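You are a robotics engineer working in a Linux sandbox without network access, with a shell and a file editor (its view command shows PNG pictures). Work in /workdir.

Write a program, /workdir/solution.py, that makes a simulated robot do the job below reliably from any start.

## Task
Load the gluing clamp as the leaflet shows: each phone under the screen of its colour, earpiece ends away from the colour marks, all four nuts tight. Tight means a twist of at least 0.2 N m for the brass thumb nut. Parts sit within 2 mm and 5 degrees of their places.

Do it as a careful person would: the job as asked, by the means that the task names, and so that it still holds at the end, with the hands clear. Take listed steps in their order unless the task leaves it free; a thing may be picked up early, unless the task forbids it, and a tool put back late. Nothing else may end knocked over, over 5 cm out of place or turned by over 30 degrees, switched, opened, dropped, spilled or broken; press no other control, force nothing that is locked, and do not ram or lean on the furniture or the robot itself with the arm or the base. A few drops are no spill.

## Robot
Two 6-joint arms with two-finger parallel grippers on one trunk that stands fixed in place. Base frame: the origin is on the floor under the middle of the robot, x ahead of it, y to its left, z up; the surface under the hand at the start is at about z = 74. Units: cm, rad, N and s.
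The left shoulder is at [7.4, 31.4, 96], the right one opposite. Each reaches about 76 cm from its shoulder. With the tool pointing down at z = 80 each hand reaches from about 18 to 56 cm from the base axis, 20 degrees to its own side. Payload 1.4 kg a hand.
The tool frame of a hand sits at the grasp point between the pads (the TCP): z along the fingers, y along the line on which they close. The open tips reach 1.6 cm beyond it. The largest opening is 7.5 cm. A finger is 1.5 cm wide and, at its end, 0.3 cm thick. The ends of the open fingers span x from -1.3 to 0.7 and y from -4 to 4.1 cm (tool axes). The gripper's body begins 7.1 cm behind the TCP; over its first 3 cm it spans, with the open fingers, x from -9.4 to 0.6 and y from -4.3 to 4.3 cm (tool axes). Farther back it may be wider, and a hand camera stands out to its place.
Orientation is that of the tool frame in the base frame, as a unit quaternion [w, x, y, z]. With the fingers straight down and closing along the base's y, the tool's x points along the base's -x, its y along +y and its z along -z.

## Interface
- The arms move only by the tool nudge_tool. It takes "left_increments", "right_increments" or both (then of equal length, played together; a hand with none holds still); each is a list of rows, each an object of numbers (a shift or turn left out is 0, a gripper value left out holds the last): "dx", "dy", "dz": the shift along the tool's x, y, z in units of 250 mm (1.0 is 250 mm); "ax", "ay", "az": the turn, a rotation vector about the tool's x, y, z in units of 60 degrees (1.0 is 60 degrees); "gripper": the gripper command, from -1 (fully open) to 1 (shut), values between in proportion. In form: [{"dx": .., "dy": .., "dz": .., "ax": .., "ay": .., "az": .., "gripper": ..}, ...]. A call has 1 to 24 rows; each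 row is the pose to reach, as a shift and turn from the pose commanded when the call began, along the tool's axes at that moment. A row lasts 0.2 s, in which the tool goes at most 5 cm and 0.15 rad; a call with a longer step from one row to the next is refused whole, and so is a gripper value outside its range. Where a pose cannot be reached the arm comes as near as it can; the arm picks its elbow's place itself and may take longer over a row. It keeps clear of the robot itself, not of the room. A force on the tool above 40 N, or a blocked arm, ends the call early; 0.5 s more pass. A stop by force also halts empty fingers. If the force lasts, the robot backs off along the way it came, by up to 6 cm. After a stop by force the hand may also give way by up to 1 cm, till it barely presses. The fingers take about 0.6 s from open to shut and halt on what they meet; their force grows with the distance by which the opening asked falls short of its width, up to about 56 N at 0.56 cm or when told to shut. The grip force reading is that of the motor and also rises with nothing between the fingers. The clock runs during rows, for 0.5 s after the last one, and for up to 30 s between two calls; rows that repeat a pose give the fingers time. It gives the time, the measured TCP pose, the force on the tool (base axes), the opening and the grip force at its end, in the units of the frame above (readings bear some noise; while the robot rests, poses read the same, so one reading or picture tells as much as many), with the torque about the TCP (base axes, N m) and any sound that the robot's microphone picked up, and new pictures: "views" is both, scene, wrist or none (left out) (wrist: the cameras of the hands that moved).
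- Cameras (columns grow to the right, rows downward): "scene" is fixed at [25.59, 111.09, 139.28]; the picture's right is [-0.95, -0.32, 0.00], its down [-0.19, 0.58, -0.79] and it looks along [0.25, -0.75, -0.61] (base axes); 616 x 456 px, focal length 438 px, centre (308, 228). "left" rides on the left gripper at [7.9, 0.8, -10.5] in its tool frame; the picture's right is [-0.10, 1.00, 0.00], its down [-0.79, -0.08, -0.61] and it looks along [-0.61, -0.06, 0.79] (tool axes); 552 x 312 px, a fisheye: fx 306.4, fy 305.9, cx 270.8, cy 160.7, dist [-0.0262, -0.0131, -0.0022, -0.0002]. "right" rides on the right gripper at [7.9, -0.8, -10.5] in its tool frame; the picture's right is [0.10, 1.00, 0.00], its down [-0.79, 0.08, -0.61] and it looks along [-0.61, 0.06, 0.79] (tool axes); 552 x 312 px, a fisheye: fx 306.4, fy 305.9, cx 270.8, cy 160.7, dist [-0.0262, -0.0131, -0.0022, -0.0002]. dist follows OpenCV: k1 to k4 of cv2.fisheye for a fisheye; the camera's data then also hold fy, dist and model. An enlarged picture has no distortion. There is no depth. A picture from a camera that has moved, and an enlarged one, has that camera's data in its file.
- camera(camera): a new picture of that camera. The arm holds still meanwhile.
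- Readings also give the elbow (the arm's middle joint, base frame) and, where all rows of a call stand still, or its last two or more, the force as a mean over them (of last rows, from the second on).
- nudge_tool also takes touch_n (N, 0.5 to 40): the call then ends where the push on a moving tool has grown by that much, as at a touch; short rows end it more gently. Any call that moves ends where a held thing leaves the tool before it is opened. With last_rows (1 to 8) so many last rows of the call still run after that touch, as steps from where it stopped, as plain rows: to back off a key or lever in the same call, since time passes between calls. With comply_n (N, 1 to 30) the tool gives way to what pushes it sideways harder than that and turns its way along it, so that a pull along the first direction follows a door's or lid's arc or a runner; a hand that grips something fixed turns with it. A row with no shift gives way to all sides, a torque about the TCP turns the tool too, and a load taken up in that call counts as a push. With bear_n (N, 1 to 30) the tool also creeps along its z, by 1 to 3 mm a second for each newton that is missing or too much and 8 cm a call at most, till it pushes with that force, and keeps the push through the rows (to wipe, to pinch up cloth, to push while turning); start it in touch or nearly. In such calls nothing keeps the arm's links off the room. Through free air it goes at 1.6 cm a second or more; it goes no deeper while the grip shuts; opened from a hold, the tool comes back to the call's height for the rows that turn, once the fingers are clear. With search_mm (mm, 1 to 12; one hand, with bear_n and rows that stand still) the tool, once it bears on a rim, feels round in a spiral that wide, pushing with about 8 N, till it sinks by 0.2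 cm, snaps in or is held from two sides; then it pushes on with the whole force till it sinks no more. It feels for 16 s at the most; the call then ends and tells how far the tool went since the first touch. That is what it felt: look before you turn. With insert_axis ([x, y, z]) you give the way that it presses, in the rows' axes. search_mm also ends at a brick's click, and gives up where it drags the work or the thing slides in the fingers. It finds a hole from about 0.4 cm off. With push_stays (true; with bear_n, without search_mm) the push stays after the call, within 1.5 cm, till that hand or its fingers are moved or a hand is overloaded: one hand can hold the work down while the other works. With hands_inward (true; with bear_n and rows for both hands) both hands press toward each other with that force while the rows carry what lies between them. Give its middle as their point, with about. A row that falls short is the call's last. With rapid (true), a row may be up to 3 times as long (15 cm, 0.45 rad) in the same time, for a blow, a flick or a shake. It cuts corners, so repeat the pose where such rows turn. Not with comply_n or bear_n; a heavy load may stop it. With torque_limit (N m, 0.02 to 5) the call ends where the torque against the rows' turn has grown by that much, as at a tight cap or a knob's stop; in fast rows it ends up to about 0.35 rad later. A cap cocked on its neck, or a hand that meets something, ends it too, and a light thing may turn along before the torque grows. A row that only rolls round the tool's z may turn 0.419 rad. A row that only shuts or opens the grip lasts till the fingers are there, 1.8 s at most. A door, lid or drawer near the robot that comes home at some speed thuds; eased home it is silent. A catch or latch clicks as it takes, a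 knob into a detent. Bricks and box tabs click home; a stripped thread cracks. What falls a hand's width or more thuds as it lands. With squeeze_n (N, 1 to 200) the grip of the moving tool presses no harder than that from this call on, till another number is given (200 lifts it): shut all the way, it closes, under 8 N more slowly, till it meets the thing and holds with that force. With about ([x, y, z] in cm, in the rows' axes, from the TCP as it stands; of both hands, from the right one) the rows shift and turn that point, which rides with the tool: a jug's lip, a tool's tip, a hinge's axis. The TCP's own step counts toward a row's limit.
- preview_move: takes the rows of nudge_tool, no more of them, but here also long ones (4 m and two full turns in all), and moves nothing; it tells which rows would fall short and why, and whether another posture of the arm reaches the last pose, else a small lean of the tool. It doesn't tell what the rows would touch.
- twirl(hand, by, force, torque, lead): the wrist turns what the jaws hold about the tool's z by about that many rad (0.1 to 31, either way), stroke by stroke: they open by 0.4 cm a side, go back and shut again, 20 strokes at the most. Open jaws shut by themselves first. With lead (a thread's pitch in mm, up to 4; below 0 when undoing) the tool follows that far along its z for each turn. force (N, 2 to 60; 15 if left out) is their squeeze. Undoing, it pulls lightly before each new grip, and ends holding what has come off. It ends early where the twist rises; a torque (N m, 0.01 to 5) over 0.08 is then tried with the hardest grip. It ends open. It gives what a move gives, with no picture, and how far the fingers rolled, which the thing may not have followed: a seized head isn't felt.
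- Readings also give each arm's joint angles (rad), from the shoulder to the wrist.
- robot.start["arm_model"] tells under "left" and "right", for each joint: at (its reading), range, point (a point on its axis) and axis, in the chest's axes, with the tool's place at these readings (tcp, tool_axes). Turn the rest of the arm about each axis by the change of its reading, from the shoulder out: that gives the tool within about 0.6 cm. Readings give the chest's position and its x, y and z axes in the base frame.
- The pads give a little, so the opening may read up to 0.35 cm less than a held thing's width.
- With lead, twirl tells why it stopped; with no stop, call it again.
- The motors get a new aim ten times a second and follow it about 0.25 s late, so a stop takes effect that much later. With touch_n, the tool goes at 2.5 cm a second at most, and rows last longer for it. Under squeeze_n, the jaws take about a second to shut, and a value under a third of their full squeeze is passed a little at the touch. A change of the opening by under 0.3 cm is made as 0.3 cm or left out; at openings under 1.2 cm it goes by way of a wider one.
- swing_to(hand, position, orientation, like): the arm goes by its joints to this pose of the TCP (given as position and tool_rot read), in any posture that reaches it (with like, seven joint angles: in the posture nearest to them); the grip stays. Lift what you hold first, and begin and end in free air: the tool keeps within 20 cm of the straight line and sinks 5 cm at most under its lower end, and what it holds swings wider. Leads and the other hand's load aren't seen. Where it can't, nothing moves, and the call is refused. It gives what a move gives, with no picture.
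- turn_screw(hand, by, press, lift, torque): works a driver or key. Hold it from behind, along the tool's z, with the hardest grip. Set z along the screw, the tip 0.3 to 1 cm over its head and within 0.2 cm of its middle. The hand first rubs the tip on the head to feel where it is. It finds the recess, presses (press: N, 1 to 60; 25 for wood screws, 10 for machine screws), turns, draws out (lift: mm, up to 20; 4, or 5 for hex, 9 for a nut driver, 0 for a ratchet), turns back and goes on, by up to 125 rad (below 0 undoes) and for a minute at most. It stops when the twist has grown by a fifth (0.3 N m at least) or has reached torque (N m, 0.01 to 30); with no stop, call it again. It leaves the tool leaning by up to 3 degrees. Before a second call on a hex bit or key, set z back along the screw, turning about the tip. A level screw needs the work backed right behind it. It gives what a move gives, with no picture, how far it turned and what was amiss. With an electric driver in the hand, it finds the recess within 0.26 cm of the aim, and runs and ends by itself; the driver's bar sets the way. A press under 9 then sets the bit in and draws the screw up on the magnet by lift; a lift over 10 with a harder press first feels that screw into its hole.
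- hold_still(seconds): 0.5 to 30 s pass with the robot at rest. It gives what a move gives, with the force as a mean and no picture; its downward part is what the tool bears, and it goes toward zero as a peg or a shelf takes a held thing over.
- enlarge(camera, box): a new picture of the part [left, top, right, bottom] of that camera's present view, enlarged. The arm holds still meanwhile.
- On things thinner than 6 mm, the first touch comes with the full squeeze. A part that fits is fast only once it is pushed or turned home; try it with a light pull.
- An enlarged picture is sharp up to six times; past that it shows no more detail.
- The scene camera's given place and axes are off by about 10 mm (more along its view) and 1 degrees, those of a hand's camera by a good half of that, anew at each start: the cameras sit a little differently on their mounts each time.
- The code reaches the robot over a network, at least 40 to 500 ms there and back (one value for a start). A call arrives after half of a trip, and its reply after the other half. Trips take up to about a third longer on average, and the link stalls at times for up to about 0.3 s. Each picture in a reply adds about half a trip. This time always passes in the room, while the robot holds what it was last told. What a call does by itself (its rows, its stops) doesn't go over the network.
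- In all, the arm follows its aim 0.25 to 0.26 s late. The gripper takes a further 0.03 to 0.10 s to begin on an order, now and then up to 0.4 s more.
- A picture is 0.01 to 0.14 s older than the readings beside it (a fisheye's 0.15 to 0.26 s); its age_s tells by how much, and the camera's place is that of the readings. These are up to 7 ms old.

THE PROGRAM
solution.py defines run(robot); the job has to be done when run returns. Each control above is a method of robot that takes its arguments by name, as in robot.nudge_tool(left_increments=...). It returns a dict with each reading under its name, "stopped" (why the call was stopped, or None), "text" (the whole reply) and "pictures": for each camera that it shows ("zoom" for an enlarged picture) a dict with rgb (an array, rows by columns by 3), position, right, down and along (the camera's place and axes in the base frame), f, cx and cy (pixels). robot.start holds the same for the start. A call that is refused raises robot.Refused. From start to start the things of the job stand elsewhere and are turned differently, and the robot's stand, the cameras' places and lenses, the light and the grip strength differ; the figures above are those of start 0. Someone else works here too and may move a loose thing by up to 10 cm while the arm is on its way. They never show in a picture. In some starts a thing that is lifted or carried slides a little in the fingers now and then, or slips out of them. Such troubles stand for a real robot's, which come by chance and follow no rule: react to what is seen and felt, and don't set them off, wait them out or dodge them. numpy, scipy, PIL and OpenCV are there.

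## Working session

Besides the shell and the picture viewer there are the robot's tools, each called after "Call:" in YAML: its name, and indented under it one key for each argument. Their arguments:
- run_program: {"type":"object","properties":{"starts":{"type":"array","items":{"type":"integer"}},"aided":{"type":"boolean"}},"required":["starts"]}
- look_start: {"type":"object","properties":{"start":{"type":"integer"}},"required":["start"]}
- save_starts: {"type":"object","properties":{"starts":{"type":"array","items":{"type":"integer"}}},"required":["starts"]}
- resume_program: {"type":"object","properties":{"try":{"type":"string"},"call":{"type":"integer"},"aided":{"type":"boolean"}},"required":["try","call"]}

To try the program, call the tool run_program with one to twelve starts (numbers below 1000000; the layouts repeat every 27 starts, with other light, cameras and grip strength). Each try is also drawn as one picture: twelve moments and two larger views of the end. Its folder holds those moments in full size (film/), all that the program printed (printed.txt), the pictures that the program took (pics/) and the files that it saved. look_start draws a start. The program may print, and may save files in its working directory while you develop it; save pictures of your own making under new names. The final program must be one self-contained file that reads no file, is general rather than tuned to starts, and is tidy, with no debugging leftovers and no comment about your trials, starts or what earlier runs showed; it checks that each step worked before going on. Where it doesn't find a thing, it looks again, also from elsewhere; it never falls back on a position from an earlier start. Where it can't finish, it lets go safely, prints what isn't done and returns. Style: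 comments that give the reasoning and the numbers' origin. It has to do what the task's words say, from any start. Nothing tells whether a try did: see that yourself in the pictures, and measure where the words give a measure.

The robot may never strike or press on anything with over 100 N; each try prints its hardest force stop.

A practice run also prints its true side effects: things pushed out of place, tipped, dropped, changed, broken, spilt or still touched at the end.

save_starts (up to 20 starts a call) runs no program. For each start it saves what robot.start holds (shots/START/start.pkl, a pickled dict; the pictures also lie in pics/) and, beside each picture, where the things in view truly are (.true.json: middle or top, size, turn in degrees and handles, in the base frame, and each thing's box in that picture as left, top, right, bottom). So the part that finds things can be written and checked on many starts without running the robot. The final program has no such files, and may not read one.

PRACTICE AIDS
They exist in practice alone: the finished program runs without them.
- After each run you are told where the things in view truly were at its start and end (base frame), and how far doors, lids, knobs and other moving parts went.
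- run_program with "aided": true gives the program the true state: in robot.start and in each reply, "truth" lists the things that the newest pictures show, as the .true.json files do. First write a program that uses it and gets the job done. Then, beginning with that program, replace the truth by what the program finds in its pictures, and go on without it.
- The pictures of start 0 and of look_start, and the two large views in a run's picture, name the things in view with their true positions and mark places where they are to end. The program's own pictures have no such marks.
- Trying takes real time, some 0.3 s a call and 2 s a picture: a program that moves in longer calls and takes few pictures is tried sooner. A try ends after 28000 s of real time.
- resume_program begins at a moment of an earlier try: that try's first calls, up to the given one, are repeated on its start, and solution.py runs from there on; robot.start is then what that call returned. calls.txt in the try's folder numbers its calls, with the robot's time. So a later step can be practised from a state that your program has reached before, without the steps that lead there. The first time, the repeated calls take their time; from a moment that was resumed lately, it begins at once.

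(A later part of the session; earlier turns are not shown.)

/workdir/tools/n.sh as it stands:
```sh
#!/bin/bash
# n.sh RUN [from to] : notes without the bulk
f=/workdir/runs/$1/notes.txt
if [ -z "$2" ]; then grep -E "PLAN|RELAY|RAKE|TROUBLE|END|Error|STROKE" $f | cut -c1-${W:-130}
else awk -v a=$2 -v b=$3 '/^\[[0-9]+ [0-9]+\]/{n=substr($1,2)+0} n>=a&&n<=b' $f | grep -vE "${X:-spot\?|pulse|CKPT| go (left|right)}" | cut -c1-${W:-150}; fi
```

```bash
cd /workdir; W=170 X='pulse|CKPT|  bed|  held|INSPECT|direct|carry' tools/n.sh 022_start3 540 585; python3 tools/ov.py 022_start3 4 0.68 556:575
```

```text
[542 939]   spot? platen 0.83 0.95 0.91 161 [ 0.02 -0.10 -0.01  0.00 -0.00  0.00]
[542 939]   spot? platen 0.72 0.92 0.91 144 [-0.13 -0.11  0.04  0.00 -0.02 -0.00]
[542 939]   spot? platen 0.72 0.92 0.91 144 [-0.13 -0.11  0.04  0.00 -0.02 -0.00]
[542 939]   spot platen 0.83 0.95 0.91 161 [ 0.02 -0.10 -0.01  0.00 -0.00  0.00]
[542 939]   free 0.83 0.78 [-0.03 -0.04 -0.06  0.06 -0.09  0.07]
[542 939] CHECK platen [-0.06 -0.04 -0.01  0.01  0.07 -0.01]
[543 941] go left [0.21 1.04 0.86 1.25 1.61 0.26] miss [-0.04  0.06 -0.48  0.61 -0.08 -0.08] [-0.05  0.02  0.18]
[544 946] go left [-0.67  0.14  1.81  1.19  1.59  0.05] miss [ 0.06 -0.52  0.00  0.03  0.11  0.12] [ 0.00 -0.01  0.22]
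[545 951] go right [-0.34  0.96  0.95  0.92  1.42 -0.30] miss [-0.03  0.14 -0.19  0.20  0.21 -0.18] [-0.05  0.09 -0.05]
[546 951]   spot? platen 0.86 0.80 1.00 107 [-0.61  0.10  0.20 -0.04  0.06 -0.01]
[546 951]   spot? platen 1.00 0.85 1.00 124 [-0.14  0.34 -0.45 -0.00  0.02  0.01]
[546 951]   spot? platen 1.00 0.85 1.00 124 [-0.14  0.34 -0.45 -0.00  0.02  0.01]
[546 951]   spot? platen 0.71 0.68 1.00 88 [ 0.19 -0.28 -0.50  0.01  0.02  0.02]
[546 951]   spot? platen 0.57 0.57 1.00 71 [-0.87  1.32 -0.13 -0.02  0.04  0.01]
[546 951]   spot platen 1.00 0.85 1.00 124 [-0.14  0.34 -0.45 -0.00  0.02  0.01]
[547 955] go right [-0.25  1.01  0.86  0.97  1.72  0.43] miss [ 0.10 -0.17  0.23  0.08 -0.20 -0.13] [-0.06 -0.17  0.03]
[548 955]   spot? platen 1.00 0.83 1.00 124 [ 0.15 -0.22  0.06  0.02  0.00 -0.00]
[548 955]   spot? platen 1.00 0.83 1.00 124 [ 0.15 -0.22  0.07  0.02  0.00 -0.00]
[548 955]   spot? platen 1.00 0.83 1.00 124 [ 0.15 -0.22  0.07  0.02  0.00 -0.00]
[548 955]   spot platen 1.00 0.83 1.00 124 [ 0.15 -0.22  0.07  0.02  0.00 -0.00]
[548 955] RAKE right platen [ 61.18 -10.88  74.59] 114.48 by [-7.28 -3.32  0.10  0.00  0.00  0.00] from [ 0.00 -4.35 -0.60] 9 34.00
[549 960] go right [-0.29  0.95  0.97  0.88  1.57  0.07] miss [ 0.10  0.20 -0.55  0.25 -0.11 -0.08] [ 0.14 -0.08  0.08]
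[550 960]   spot? platen 1.00 0.85 1.00 124 [-0.17  0.15  0.00 -0.01 -0.01 -0.00]
[550 960]   spot? platen 1.00 0.85 1.00 124 [-0.17  0.15  0.00 -0.01 -0.01 -0.00]
[550 960]   spot? platen 1.00 0.85 1.00 124 [-0.17  0.16 -0.00 -0.01 -0.01 -0.00]
[550 960]   spot? platen 0.52 0.50 1.00 64 [ 0.69 -1.77 -0.00 -0.01 -0.01 -0.00]
[550 960]   spot? platen 0.52 0.48 1.00 64 [-1.07  2.25 -0.03 -0.02 -0.01 -0.01]
[550 960]   spot platen 1.00 0.85 1.00 124 [-0.17  0.15  0.00 -0.01 -0.01 -0.00]
[551 963] go right [-0.31  1.07  1.00  0.55  1.57  0.05] miss [-0.11  0.36 -0.01  0.03  0.03 -0.10] [-0.15  0.09 -0.36]
[552 963]   spot? platen 0.88 0.83 1.00 152 [-0.18  0.11 -0.19  0.01  0.00  0.00]
[552 963]   spot? platen 0.88 0.83 1.00 152 [-0.18  0.11 -0.19  0.01  0.00  0.00]
[552 963]   spot? platen 0.88 0.83 1.00 152 [-0.18  0.12 -0.19  0.01 -0.00  0.00]
[552 963]   spot platen 0.88 0.83 1.00 152 [-0.18  0.12 -0.19  0.01 -0.00  0.00]
[554 970] go right [-0.33  1.28  0.60  0.72  1.56  0.05] miss [ 0.10  1.18 -1.99  0.36  0.21  0.15] [ 0.34  0.06 -0.11]
[555 974] hop [ 0.03  0.12 -0.16  0.50  0.05  0.03] [-0.14 -0.08 -0.11] [ 0.08 -0.57 -0.04 -0.30 -0.05 -0.01] [0.37 1.43 0.87 0.74 0.74 0.87]
[556 976] lower 1.03 3.38 [-0.25 -0.21 -0.96 -0.00  0.02 -0.00] [-1.5, -0.9, 0.8]
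[556 976] pressing [-1.5, -0.9, 0.8] [ 0.01 -0.14  0.22  0.00  0.00 -0.00]
[557 980] dragged [4.2, 1.5, -0.6] [ 0.67  0.06  0.80  0.01 -0.03 -0.00]
[558 983] go right [-0.31  0.86  1.44  0.31  1.56  0.04] miss [-0.11 -0.30  0.04 -0.20  0.00  0.05] [0.10 0.14 0.28]
[558 983] predicted [-7.27 -3.33  0.00  0.00  0.00  0.00]
[559 986] go right [-0.29  1.03  0.80  1.27  1.57  0.07] miss [ 0.09 -0.32 -0.40 -0.18 -0.06 -0.03] [0.32 0.01 0.40]
[560 986]   spot? platen 0.06 -0.00 1.00 8 [ 0.01  0.03  0.04  0.00 -0.00 -0.02]
[560 986]   spot? platen 0.13 0.07 1.00 16 [ 0.57  0.06  0.01 -0.00 -0.00 -0.00]
[560 986]   spot? platen 1.00 0.86 0.91 108 [ 4.17  1.73  0.24  0.00  0.02 -0.03]
[560 986]   spot? platen 0.57 0.57 0.89 63 [ 3.48  3.77  0.04  0.00 -0.00 -0.03]
[560 986]   spot? platen 0.54 0.49 0.96 65 [ 5.20 -0.29  0.02  0.00  0.00 -0.03]
[560 986]   spot platen 1.00 0.86 0.91 108 [ 4.17  1.73  0.24  0.00  0.02 -0.03]
[560 986] PLAN platen [ 57.73 -12.21  74.65] to [ 0.00 -8.40  2.52] hold [ 5.32 -0.00  0.69] 39.00 roll 0.25
[561 993] go right [0.72 0.15 1.80 1.26 1.56 0.05] miss [-0.03 -0.49 -0.04  0.13 -0.14  0.16] [-0.05 -0.02  0.23]
[563 1001] go left [ 0.60  1.18  0.82  0.56  1.22 -0.44] miss [-0.10  0.20 -0.52  0.35 -0.00 -0.04] [0.10 0.06 0.04]
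[564 1001]   spot? platen 0.29 0.27 1.00 36 [-0.10  0.00 -0.02  0.00 -0.00 -0.00]
[564 1001]   spot? platen 0.48 0.30 1.00 60 [-0.05 -0.39  0.32 -0.02 -0.01  0.00]
[564 1001]   spot? platen 0.90 0.57 1.00 112 [-0.87 -0.04  0.41 -0.03 -0.02  0.01]
[564 1001]   spot? platen 0.81 0.46 1.00 100 [-0.53 -0.83  0.36 -0.01 -0.00  0.01]
[564 1001]   spot? platen 0.44 0.50 1.00 64 [-1.98  2.51  0.36 -0.01 -0.01  0.01]
[564 1001]   spot platen 0.90 0.57 1.00 112 [-0.87 -0.04  0.41 -0.03 -0.02  0.01]
[565 1005] hop [-0.01 -0.08  0.11 -0.07  0.11 -0.16] [0.04 0.04 0.02] [-0.08 -0.74 -0.23 -0.01 -0.12  0.07] [0.37 1.46 0.93 1.05 0.73 0.79]
[566 1005]   spot? platen 0.25 0.24 1.00 40 [-0.01  0.22  0.02  0.00  0.01  0.01]
[566 1005]   spot? platen 0.89 0.25 0.99 144 [ 0.48 -0.06 -0.02  0.01  0.01  0.00]
[566 1005]   spot? platen 0.64 0.34 0.99 109 [ 0.09  0.68  0.01  0.03 -0.02  0.01]
[566 1005] TROUBLE the platen does not lie between the fingers as planned
[568 1010] go left [ 0.62  1.10  0.73  0.64  1.23 -0.40] miss [-0.04 -0.80  0.94 -0.67  0.02  0.03] [0.05 0.02 0.37]
[569 1014] go left [0.23 0.94 0.90 1.29 1.59 0.05] miss [-0.03 -0.69 -0.06  0.08 -0.17  0.16] [ 0.09 -0.06  0.54]
[570 1014] PLAN platen [ 56.86 -12.24  75.06] to [ 0.00 -8.40  2.52] hold [ 4.32 -0.00  0.69] 39.00 roll 0.30
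[571 1020] go left [ 0.61  1.13  0.93  0.45  1.22 -0.41] miss [ 0.01 -0.22  0.18 -0.32  0.12 -0.06] [ 0.11 -0.03  0.17]
[572 1020]   spot? platen 0.86 0.68 1.00 107 [ 0.06 -0.08 -0.05 -0.00  0.01 -0.00]
[572 1020]   spot? platen 1.00 0.59 1.00 124 [ 0.24 -0.51 -0.05  0.02  0.01 -0.00]
[572 1020]   spot? platen 0.90 0.69 1.00 111 [-0.00  0.01 -0.03 -0.00 -0.00 -0.01]
[572 1020]   spot? platen 0.39 0.54 1.00 57 [-1.35  3.11 -0.08  0.02  0.00 -0.00]
[572 1020]   spot? platen 1.00 0.59 1.00 124 [ 0.24 -0.51 -0.05  0.02  0.01 -0.00]
[572 1020]   spot platen 1.00 0.59 1.00 124 [ 0.24 -0.51 -0.05  0.02  0.01 -0.00]
[573 1024] hop [-0.02 -0.31  0.99  0.07 -0.01  0.20] [-0.30  0.21 -0.29] [-0.07 -0.53 -0.86  0.18 -0.07 -0.07] [0.36 1.51 0.86 1.07 0.74 0.81]
[575 1025]   spot? platen 0.75 0.19 1.00 129 [ 0.16  0.30  0.11 -0.00 -0.00  0.01]
[575 1025]   spot? platen 0.88 0.19 1.00 155 [ 0.15  0.36  0.13 -0.00 -0.00  0.01]
[575 1025]   spot? platen 0.57 0.34 0.99 104 [-0.20  1.07  0.14  0.01 -0.02  0.01]
[575 1025] TROUBLE the platen does not lie between the fingers as planned
[577 1029] go left [ 0.64  1.16  0.60  0.71  1.24 -0.39] miss [-0.05 -0.67  0.02 -0.31  0.05  0.06] [ 0.22 -0.08  0.75]
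[578 1034] go left [0.22 0.94 0.91 1.28 1.59 0.05] miss [ 0.06 -0.28 -0.69  0.33 -0.29 -0.28] [ 0.18 -0.15  0.48]
[579 1034] PLAN platen [ 57.09 -12.75  75.00] to [ 0.00 -8.40  2.52] hold [ 4.32 -0.00  0.69] 39.00 roll 0.24
[580 1040] go left [ 0.62  1.18  0.81  0.53  1.23 -0.41] miss [-0.09  0.22 -0.88  0.44 -0.02 -0.00] [ 0.20 -0.02  0.23]
[581 1040]   spot? platen 1.00 0.41 1.00 124 [-0.03  0.07 -0.02  0.00  0.00  0.00]
[581 1040]   spot? platen 1.00 0.41 1.00 124 [-0.03  0.07 -0.02  0.00  0.00  0.00]
[581 1040]   spot? platen 0.68 0.54 1.00 99 [-0.32  0.70 -0.01  0.01 -0.01  0.00]
[581 1040]   spot? platen 0.42 0.44 1.00 62 [-1.55  3.50 -0.04  0.01 -0.01  0.00]
[581 1040]   spot? platen 1.00 0.41 1.00 124 [-0.03  0.07 -0.02  0.00  0.00  0.00]
[581 1040]   spot platen 1.00 0.41 1.00 124 [-0.03  0.07 -0.02  0.00  0.00  0.00]
[582 1044] hop [-0.02 -0.11  0.78 -0.49  0.08 -0.05] [-0.06  0.11 -0.28] [-0.07 -0.53 -1.05  0.31 -0.04  0.03] [0.36 1.51 0.81 1.04 0.77 0.82]
[583 1044]   spot? platen 0.23 0.11 0.99 40 [-0.04  0.12  0.01  0.01  0.01  0.00]
[583 1044]   spot? platen 0.87 0.15 0.99 148 [ 0.21  0.41 -0.03 -0.00 -0.00  0.01]
[583 1044]   spot? platen 0.61 0.28 0.98 109 [-0.13  1.08 -0.00  0.01 -0.03  0.01]
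[583 1044] TROUBLE the platen does not lie between the fingers as planned
[585 1049] go left [ 0.64  1.16  0.59  0.74  1.24 -0.39] miss [ 0.01 -0.99 -0.00 -0.35 -0.02 -0.06] [ 0.24 -0.18  1.11]
```

View /workdir/tmp/a.png

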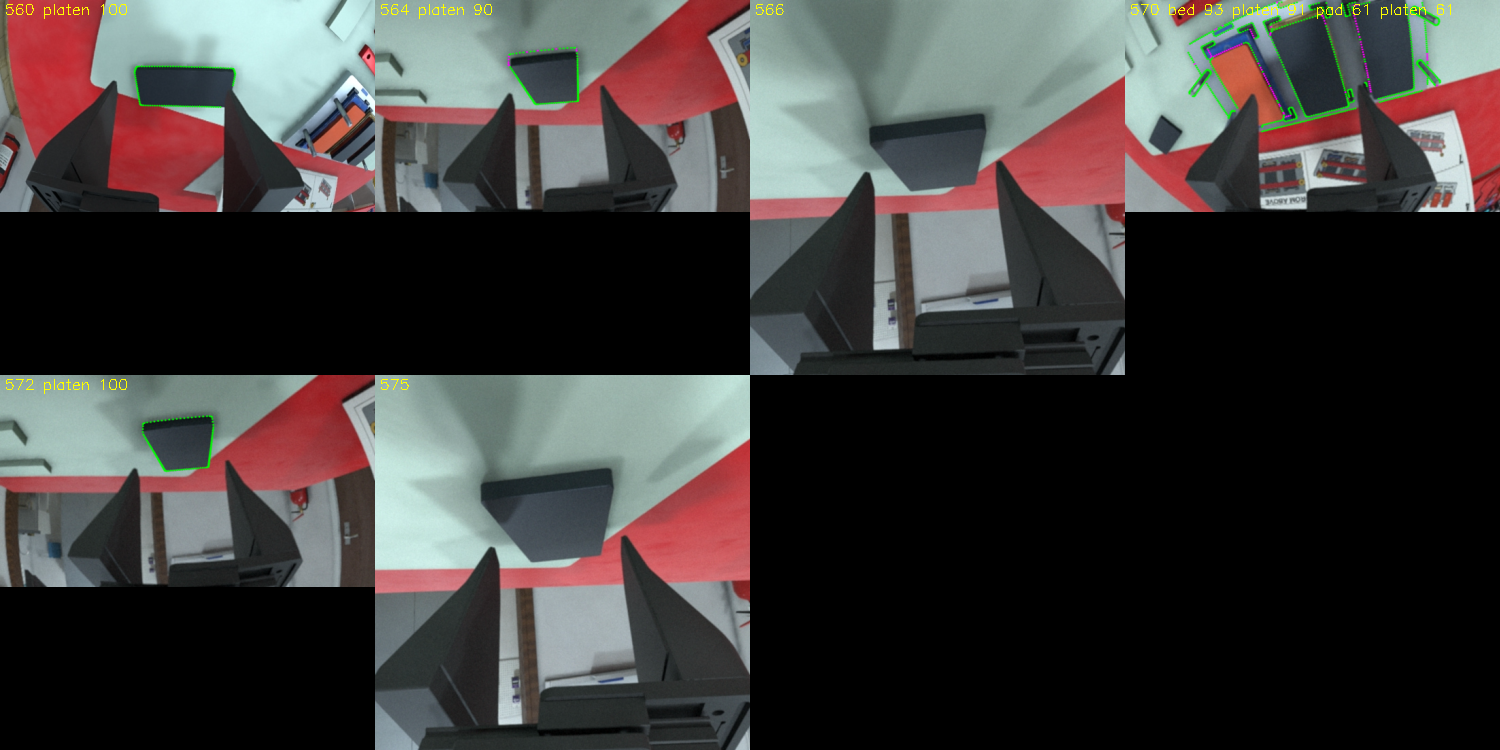

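```bash
cd /workdir && ls && wc -l src/*
```

```text
__pycache__
dev
pics
runs
shots
solution.py
src
start0
tmp
tools
   151 src/10_geom.py
   219 src/20_shapes.py
   248 src/30_vision.py
    60 src/40_kin.py
   319 src/50_arm.py
   331 src/60_bench.py
   378 src/70_hands.py
    84 src/80_nuts.py
   244 src/90_job.py
  2034 total
```

```bash
cd /workdir && cat src/10_geom* src/20_shapes* src/40_kin*
```

```text
from contextlib import suppress
from functools import lru_cache

import cv2
import numpy as np
from scipy.optimize import least_squares
from scipy.spatial import ConvexHull
from scipy.spatial.transform import Rotation

DEG = np.pi / 180
UP = np.array([0.0, 0.0, 1.0])


# ---------------------------------------------------------------- geometry

def rot(vector):
    return cv2.Rodrigues(np.array(vector, float))[0]


def rotvec(R):
    return Rotation.from_matrix(R).as_rotvec()


def pose(p=(0, 0, 0), R=np.eye(3)):
    T = np.eye(4)
    T[:3, :3], T[:3, 3] = R, p
    return T


def shift(x=0.0, y=0.0, z=0.0):
    return pose((x, y, z))


def turn(x=0.0, y=0.0, z=0.0):
    return pose(R=rot((x, y, z)))


def flat(x, y, z, yaw=0.0):
    return pose((x, y, z), rot((0, 0, yaw)))


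def lifted(T, height):
    return shift(z=height) @ T


def inv(T):
    return pose(-T[:3, :3].T @ T[:3, 3], T[:3, :3].T)


def apply(T, points):
    return np.asarray(points, float) @ T[:3, :3].T + T[:3, 3]


def gap(A, B):
    """Shift and rotation vector that take pose A to pose B, in the axes both are given in."""
    return np.r_[B[:3, 3] - A[:3, 3], rotvec(B[:3, :3] @ A[:3, :3].T)]


def moved(T, d):
    return pose(T[:3, 3] + d[:3], rot(d[3:]) @ T[:3, :3])


def heading(T):
    return np.arctan2(T[1, 0], T[0, 0])


def slope(T):
    return np.arccos(np.clip(T[2, 2], -1, 1))


def wrap(angle, period=2 * np.pi):
    return (angle + period / 2) % period - period / 2


def norm(v):
    return np.linalg.norm(v, axis=-1)


def unit(v):
    return v / np.maximum(norm(v), 1e-12)[..., None]


def ramp(x, zero, one):
    return np.clip((x - zero) / (one - zero), 0, 1)


def grid(u0, u1, v0, v1, step):
    """Cell centres that fill a rectangle."""
    u, v = [np.linspace(a, b, 2 * max(1, round(abs(b - a) / step)) + 1)[1::2] for a, b in ((u0, u1), (v0, v1))]
    return np.stack(np.meshgrid(u, v), -1).reshape(-1, 2)


def frame(a, b, width, step):
    """Points in a band of that width outside the rectangle of half sides a and b."""
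    sides = [grid(-a, a, b, b + width, step), grid(a, a + width, -b, b, step)]
    return np.vstack(sides + [-s for s in sides])


def circle(radius, n=24, centre=(0, 0)):
    t = np.arange(n) * 2 * np.pi / n
    return radius * np.c_[np.cos(t), np.sin(t)] + centre


def prism(outline, z0, z1):
    return [(u, v, z) for u, v in outline for z in (z0, z1)]


CORNERS = [(su, sv) for su in (-1, 1) for sv in (-1, 1)]


def rounded(a, b, r=0.0):
    arc = np.linspace(0, np.pi / 2, 4 if r else 1)
    return [(su * (a - r + r * np.cos(t)), sv * (b - r + r * np.sin(t))) for su, sv in CORNERS for t in arc]


class Solid:
    """A convex body: it has an outline, and it hides what lies behind it."""

    def __init__(self, vertices, tint=None, room=np.inf):
        self.vertices, self.tint, self.room = np.array(vertices, float), tint, room
        hull = ConvexHull(self.vertices)
        self.faces = hull.equations
        self.planes = np.unique(self.faces.round(6), axis=0)
        self.edges = np.array([(tri[k - 1], tri[k - 2], f, other[k])
                               for f, (tri, other) in enumerate(zip(hull.simplices, hull.neighbors))
                               for k in range(3)
                               if other[k] > f and self.faces[f, :3] @ self.faces[other[k], :3] < 1 - 1e-6])

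    def outline(self, eye):
        """Ends and outward directions of the edges between faces turned to and from the eye."""
        front = self.faces[:, :3] @ eye + self.faces[:, 3] > 0
        a, b, f, g = self.edges[front[self.edges[:, 2]] != front[self.edges[:, 3]]].T
        return self.vertices[a], self.vertices[b], self.faces[f, :3] + self.faces[g, :3]

    def creases(self, eye):
        """The same for the square edges between two faces that are both turned to the eye."""
        front = self.faces[:, :3] @ eye + self.faces[:, 3] > 0.5
        f, g = self.edges[:, 2:].T
        a, b, f, g = self.edges[front[f] & front[g] & ((self.faces[f] * self.faces[g])[:, :3].sum(1) < 0.1)].T
        return self.vertices[a], self.vertices[b], self.faces[f, :3] - self.faces[g, :3]

    def hides(self, eye, points, margin, far=1.0):
        """Whether the sight lines to the points, up to `far` times their length, pass through."""
        start = self.planes[:, :3] @ eye + self.planes[:, 3] - margin
        rate = (points - eye) @ self.planes[:, :3].T
        t = -start / np.where(np.abs(rate) < 1e-9, 1e-9, rate)
        return np.where(rate < 0, t, 0).max(1).clip(0) < np.minimum(np.where(rate < 0, 99, t).min(1), far)

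    def clearance(self, points):
        """A lower bound of each point's distance; below 0 inside."""
        return (points @ self.planes[:, :3].T + self.planes[:, 3]).max(1)


# ---------------------------------------------------------------- the parts

class Shape:
    """What a thing looks like. Its origin is the middle of its top face, u runs along it, w up."""

    def __init__(self, name, half, thick, period=2 * np.pi):
        self.name, self.half, self.thick, self.period = name, np.array(half), thick, period
        self.kind = name.split()[-1]
        # Height of the top face over the table as laid out: the mat is 0.4 thick, a screen's stand 0.85.
        self.top = thick + (1.25 if self.kind == 'screen' else 0.4)
        self.solids, self.lines, self.patches = [], [], []
        a, b = half
        skin = circle(a, 16) if period == 0 else np.vstack([frame(a - 0.1, b - 0.1, 0.2, 0.5), grid(-a, a, -b, b, 1.0)])
        self.skin = np.c_[skin, np.zeros(len(skin))]

    def solid(self, vertices, tint=None, room=np.inf):
        """`room` is how far an edge is from the next one that it could be taken for."""
        self.solids.append(Solid(vertices, tint, room))

    def line(self, a, b, outward, tint, room=np.inf):
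        """A printed edge, with more of the tint on its inner side."""
        self.lines.append((np.array(a, float), np.array(b, float), np.array(outward, float), tint, room))

    def rectangle(self, u0, u1, v0, v1, tint, room=np.inf, trim=0.1, w=0.02):
        for u, out in ((u0, -1), (u1, 1)):
            self.line((u, v0 + trim, w), (u, v1 - trim, w), (out, 0, 0), tint, room)
        for v, out in ((v0, -1), (v1, 1)):
            self.line((u0 + trim, v, w), (u1 - trim, v, w), (0, out, 0), tint, room)

    def ring(self, centre, radius, tint, room=np.inf, w=0.0):
        for d in circle(1, 12):
            middle, side = np.r_[centre + radius * d, w], 0.24 * radius * np.array([-d[1], d[0], 0])
            self.line(middle - side, middle + side, (*d, 0), tint, room)

    def patch(self, colour, weight, points):
        """Points that show the colour class, or with a weight below 0 do not."""
        self.patches.append((colour, weight, np.c_[points, np.zeros(len(points))]))

    def edge_points(self, eye, step, blur):
        """Points along the edges that the eye sees, with direction, outward direction and tint."""
        edges = [(*line[:4], -1) for line in self.lines if line[4] > blur]
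        for i, solid in enumerate(self.solids):
            if solid.tint and solid.room > blur:
                edges += [(*edge, solid.tint, i) for edge in zip(*solid.outline(eye))]
        if self.kind in ('pad', 'platen', 'nut') and blur < 0.2:
            edges += [(*edge, 'any', 0) for edge in zip(*self.solids[0].creases(eye))]
        a, b, out, tint, owner = map(np.array, zip(*edges))
        count = np.floor(norm(b - a) / step + 0.7).astype(int)
        e = np.repeat(np.arange(len(a)), count)
        t = (np.arange(len(e)) - np.repeat(np.cumsum(count) - count, count) + 0.5) / count[e]
        points, keep = a[e] + t[:, None] * (b - a)[e], np.ones(len(e), bool)
        # An outline in front of another solid of the same thing has no contrast, so it goes too.
        far = np.where(owner[e] < 0, 0.985, 9.0)
        for i, solid in enumerate(self.solids):
            keep &= ~solid.hides(eye, points, 0.02, far) | (owner[e] == i)
        e = e[keep]
        return points[keep], unit(b - a)[e], out[e], tint[e]


# All sizes below are in cm and were measured in enlarged pictures of the parts.
COLOURS = ('white', 'gold', 'blue')
PHONE_HALF = {'white': (5.8, 2.8), 'gold': (6.2, 2.95), 'blue': (6.6, 3.1)}
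NEST_V = {'white': 8.4, 'gold': 0.0, 'blue': -8.4}
STUD_U, STUD_V, STUD_TOP = 3.6, 13.3, 5.1
FACE = 0.35  # tool x of the fingers' side that faces the camera; the tip ends 1.3 behind it
RIM_TINT = {'white': 'light', 'gold': 'gold', 'blue': 'blue'}


def own_colour(shape, colour, points, weight):
    for other, cast in (('gold', 'warm'), ('blue', 'cool')):
        shape.patch(cast, weight if other == colour else -0.6 * weight, points)


def make_phone(colour):
    """u points to the earpiece end, which has the large board with the white chip."""
    a, b = PHONE_HALF[colour]
    shape = Shape(colour + ' phone', (a, b), 0.62)
    shape.solid(prism(rounded(a, b), -0.62, 0), RIM_TINT[colour], 0.25)
    lip = [(0, 0), (0.15, 0), (0.08, 0.22), (0, 0.22)]
    for su, sv in CORNERS:
        shape.solid([(su * (a - d), sv * (b - s), z) for d, z in lip for s in (0, 1.73)], RIM_TINT[colour], 0.12)
        shape.solid([(su * (a - s), sv * (b - d), z) for d, z in lip for s in (0, 1.73)], RIM_TINT[colour], 0.12)
    # The print scales with the phone: battery, flex strip, large board, small board and chip.
    battery, strip, large, small, chip = np.array([
        (-0.694, 0.387, -0.370, 0.773), (-0.755, 0.425, -0.701, -0.479), (0.464, 0.869, -0.775, 0.774),
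        (-0.888, -0.760, -0.739, 0.738), (0.539, 0.795, 0.087, 0.669)]) * (a, a, b, b)
    for box, tint in ((battery, 'dark'), (strip, 'gold'), (large, 'dark'), (small, 'dark'), (chip, 'light')):
        shape.rectangle(*box, tint)
    for inset, tint in ((0.242, 'dark'), (0.436, 'light')):
        shape.rectangle(inset - a, a - inset, inset - b, b - inset, tint, 0.19, 0.2)
    shape.patch('black', 1.0, grid(*battery, 0.3))
    shape.patch('black', -0.4, grid(*chip, 0.3))
    shape.patch('black', -0.3, grid(*strip, 0.3))
    shape.patch('black', -0.3, frame(a + 0.2, b + 0.2, 0.5, 0.3))
    shape.patch('gold', 1.0, grid(*strip, 0.3))
    shape.patch('gold', -1.0, grid(*battery, 0.3))
    own_colour(shape, colour, frame(a - 0.2, b - 0.2, 0.16, 0.3), 0.8)
    return shape


def make_screen(colour):
    """u points to the earpiece slot; the other end has the round button."""
    a, b = np.array(PHONE_HALF[colour]) - 0.2
    shape = Shape(colour + ' screen', (a, b), 0.3)
    shape.solid(prism(rounded(a, b), -0.3, 0), 'any', 0.27)
    display = (-0.7445 * a, 0.778 * a, -0.899 * b, 0.899 * b)
    # The display lacks the bezel's colour; mere darkness would also fit the blue bezel's outer edge.
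    shape.rectangle(*display, {'white': 'dark', 'gold': 'blue', 'blue': 'gold'}[colour])
    shape.rectangle(0.873 * a, 0.899 * a, -0.24 * b, 0.24 * b, 'dark', 0.3, 0.03)
    shape.ring((-0.879 * a, 0), 0.165 * b, 'any', 0.3, 0.02)
    bezel = np.vstack([grid(s * 0.8 * a, s * 0.98 * a, -0.95 * b, 0.95 * b, 0.3) for s in (-1, 1)])
    shape.patch('black', 1.0, grid(*display, 0.3))
    shape.patch('black', -0.7, bezel)
    shape.patch('black', -0.3, frame(a, b, 0.5, 0.3))
    own_colour(shape, colour, bezel, 0.7)
    shape.patch('mat', -0.5, bezel)
    return shape


def make_slab(name, a, b, thick, corner, colour, tint):
    shape = Shape(name, (a, b), thick, np.pi)
    shape.solid(prism(rounded(a, b, corner), -thick, 0), tint)
    shape.patch(colour, 0.5, grid(-a, a, -b, b, 0.3))
    shape.patch(colour, 0.5, frame(a - 0.8, b - 0.8, 0.6, 0.3))
    shape.patch(colour, -1.0, frame(a + 0.3, b + 0.3, 0.7, 0.3))
    return shape


def make_pad(width=5.2):
    """In a grip the foam narrows, along its whole length, to the fingers' opening."""
    return make_slab('pad', 5.6, width / 2, 0.8, 0.4, 'orange', 'orange')


def make_bar():
    """It is 2.2 wide, but its rounded edges make it look 0.03 narrower."""
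    shape = make_slab('bar', 14.5, 1.085, 1.0, 0.25, 'red', 'red')
    for end in (-1, 1):
        shape.ring((end * STUD_V, 0), 0.475, 'any', 0.4)
        shape.line((end * 14.5, -0.8, 0.02), (end * 14.5, 0.8, 0.02), (end, 0, 0), 'any')
        shape.patch('red', -0.3, grid(end * 14.9, end * 15.9, -1.1, 1.1, 0.3))
        shape.patch('red', 0.3, grid(end * 11.5, end * 14.3, -0.9, 0.9, 0.3))
    return shape


def make_nut():
    shape = Shape('nut', (1.3, 1.3), 1.4, 0)
    shape.solid(prism(circle(1.3), -0.9, 0), 'any')
    shape.solid(prism(circle(0.8), -1.4, -0.9))
    shape.ring((0, 0), 0.42, 'any', 0.4)
    shape.patch('brass', 1.0, np.vstack([circle(r) for r in (0.65, 0.9, 1.15)]))
    shape.patch('brass', -1.0, np.vstack([circle(r) for r in (2.0, 2.3)]))
    return shape


def make_bed():
    """u points away from the colour marks."""
    shape = Shape('bed', (8.25, 14.5), 1.4)
    shape.rectangle(-8.25, 8.25, -14.5, 14.5, 'steel', 0.6, 0.8, 0)
    stop = [(0, 0), (0.5, 0), (0.5, 0.4), (0.15, 0.4), (0, 0.25)]
    stops, around = [], []
    for colour, v in NEST_V.items():
        a, b = np.array(PHONE_HALF[colour]) + 0.04
        for su, sv in CORNERS:
            shape.solid([(su * (a + d), v + sv * (b + s), z) for d, z in stop for s in (-1.3, 0.5)], 'dark')
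            shape.solid([(su * (a + s), v + sv * (b + d), z) for d, z in stop for s in (-1.3, 0)], 'dark')
            stops += [(su * (a + 0.25), v + sv * (b - s)) for s in (-0.25, 0.2, 0.6, 1.0)]
            stops += [(su * (a - s), v + sv * (b + 0.25)) for s in (0.2, 0.6, 1.0)]
            around += [(su * (a + 0.3), v + sv * (b - 2.0)), (su * (a - 2.1), v + sv * (b + 0.7))]
        shape.rectangle(-8.1, -7.5, v - 1.4, v + 1.4, RIM_TINT[colour], trim=0.05, w=0)
        if colour != 'white':
            shape.patch(colour, 0.3, grid(-8.0, -7.6, v - 1.2, v + 1.2, 0.3))
            shape.patch(colour, -0.3, grid(7.6, 8.0, v - 1.2, v + 1.2, 0.3))
    for su, sv in CORNERS:
        centre = (su * STUD_U, sv * STUD_V)
        shape.solid(prism(circle(0.4, 24, centre), 0, STUD_TOP - 0.24)
                    + [(*p, STUD_TOP) for p in circle(0.23, 24, centre)], 'any')
        shape.skin = np.vstack([shape.skin] + [(*p, w) for p in circle(0.4, 8, centre) for w in (1, 2, 3, 4, STUD_TOP)])
    shape.skin = np.vstack([shape.skin, np.c_[stops, np.full(len(stops), 0.4)]])
    shape.patch('dim', 1.0, stops)
    shape.patch('dim', -1.0, around)
    shape.patch('mat', -0.4, frame(7.0, 12.8, 1.0, 0.5))
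    shape.patch('mat', 0.4, grid(-10.5, -9.0, -14, 14, 0.5))
    return shape


def make_fingers(opening):
    """Both fingers in the tool frame: bodies that hide and collide, and the outline of the tips."""
    shape = Shape('fingers', (0, 0), 0)
    for side in (-1, 1):
        def at(x, y, z):
            return np.array((FACE + x, side * (opening / 2 + y), z))
        near, outer, far = at(0, 0, 1.6), at(0, 0.283, 1.6), at(-1.29, -0.02, 1.45)
        for a, b, out in ((near, outer, (0, 0, 1)), (near, far, (0, -side, 0)),
                          (far, at(-3.9, 0.11, -1.5), (0, -side, 0)), (outer, at(0, 0.6, -0.2), (0, side, 0))):
            shape.line(a + 0.08 * (b - a), b - 0.08 * (b - a), out, 'dark')
    return shape


@lru_cache(64)
def finger_bodies(opening):
    tip = [(0, 0, 1.6), (0, 0.3, 1.6), (-1.3, 0, 1.5), (-1.3, 0.3, 1.5)]
    neck = [(0, 0, -0.5), (0, 0.7, -0.5), (-3.1, 0, -0.5), (-3.1, 0.5, -0.5)]
    root = [(0, 0, -7), (0, 3.3, -7), (-8.7, 0, -7), (-8.7, 1.5, -7)]
    bodies = [Solid([(FACE + x, side * (opening / 2 + y), z) for x, y, z in part])
              for side in (-1, 1) for part in (tip + neck, neck + root)]
    return bodies + [Solid(prism([(x, y) for x in (0.6, -9.4) for y in (-4.6, 4.6)], -12, -6.3))]


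# The camera is a cube of 2.3 cm on a strut; 0.4 cm is added for its mount's play.
CAMERA_BODY = Solid([(x, y, z) for x, z in ((8.9, -9.3), (10.8, -11.7), (8.4, -13.6), (0, -13.6), (0, -11.5))
                     for y in (-2.4, 2.4)])
PHONE = {colour: make_phone(colour) for colour in COLOURS}
SCREEN = {colour: make_screen(colour) for colour in COLOURS}
PLATEN = make_slab('platen', 5.7, 2.75, 0.8, 0.27, 'black', 'black')
PAD, BAR, NUT, BED = make_pad(), make_bar(), make_nut(), make_bed()
STAND = prism(grid(-4, 4, -1.8, 1.8, 0.6), -0.3, -0.7)  # points of a screen's stand, in the screen's frame
COUNT = {**dict.fromkeys([*PHONE.values(), *SCREEN.values()], 1), PAD: 3, PLATEN: 3, BAR: 2, NUT: 4}


# ---------------------------------------------------------------- the arms

def camera_pose(data):
    return pose(data['position'], rot(rotvec(np.array([data['right'], data['down'], data['along']]).T)))


class Chain:
    """An arm's kinematics: a swivel, three pitch joints in one plane, a wrist yaw and a roll."""

    def __init__(self, start, side):
        model = start['arm_model'][side]
        self.used = [i for i, axis in enumerate(model['axis']) if norm(np.array(axis)) > 0.5]
        # One arm counts its swivel, wrist yaw and roll the other way round.
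        mirror = -np.sign(model['axis'][0][2])
        self.sense = np.array([mirror, 1, 1, 1, mirror, mirror])
        q, points = self.angles(model['at']), np.array(model['point'])[self.used] + start['chest position']
        self.low, self.high = np.sort([self.angles(end) for end in np.array(model['range']).T], axis=0)
        self.base = points[0] * (1, 1, 0)
        R = self.axes(q)
        # The wrist centre is where the roll axis meets that of the wrist yaw.
        points[4] = points[5] + R[:, 2] * ((points[4] - points[5]) @ R[:, 2])
        plane = apply(turn(z=q[0]), points[1:5] - self.base) @ (1j, 0, 1)
        # In the arm's plane, as complex numbers (up + i outward), each link at pitch 0.
        self.shoulder, self.links = plane[0], np.diff(plane) / np.exp(1j * np.cumsum(q[1:4]))
        self.hand = (np.array(model['tcp']) + start['chest position'] - points[4]) @ R * (1, 0, 1)

    def angles(self, reading):
        middle = np.array([0, 0, 0, 0, np.pi / 2, 0])
        return middle + self.sense * (np.array(reading)[self.used] - middle)

    @staticmethod
    def axes(q):
        return rot((0, 0, -q[0])) @ rot((0, q[1:4].sum(), 0)) @ rot((np.pi / 2 - q[4], 0, 0)) @ rot((0, 0, -q[5]))

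    def pivots(self, q):
        return self.shoulder + np.r_[0, np.cumsum(self.links * np.exp(1j * np.cumsum(q[1:4])))]

    def forward(self, q):
        wrist, R = self.pivots(q)[-1], self.axes(q)
        return pose(self.base + (wrist.imag * np.cos(q[0]), -wrist.imag * np.sin(q[0]), wrist.real) + R @ self.hand, R)

    def inverse(self, T):
        """The joint angles with the elbow up; too far a pose gives a straight elbow."""
        x, y, z = T[:3, 3] - T[:3, :3] @ self.hand - self.base
        swivel = -np.arctan2(y, x)
        R = rot((0, 0, swivel)) @ T[:3, :3]
        pitch = np.pi + np.arctan2(-R[0, 2], -R[2, 2])
        yaw, roll = np.pi / 2 + np.arcsin(R[1, 2]), -np.arctan2(R[1, 0], R[1, 1])
        span = z + 1j * np.hypot(x, y) - self.shoulder - self.links[2] * np.exp(1j * pitch)
        a, b = np.abs(self.links[:2])
        bend = np.arccos(np.clip((abs(span) ** 2 - a * a - b * b) / (2 * a * b), -1, 1))
        elbow = bend - np.angle(self.links[1] / self.links[0])
        shoulder = np.angle(span / (self.links[0] + self.links[1] * np.exp(1j * elbow)))
        return np.array([swivel, shoulder, elbow, pitch - shoulder - elbow, yaw, roll])

    def jacobian(self, q):
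        T = self.forward(q)
        return np.array([gap(T, self.forward(q + d)) for d in 1e-4 * np.eye(6)]).T / 1e-4
```

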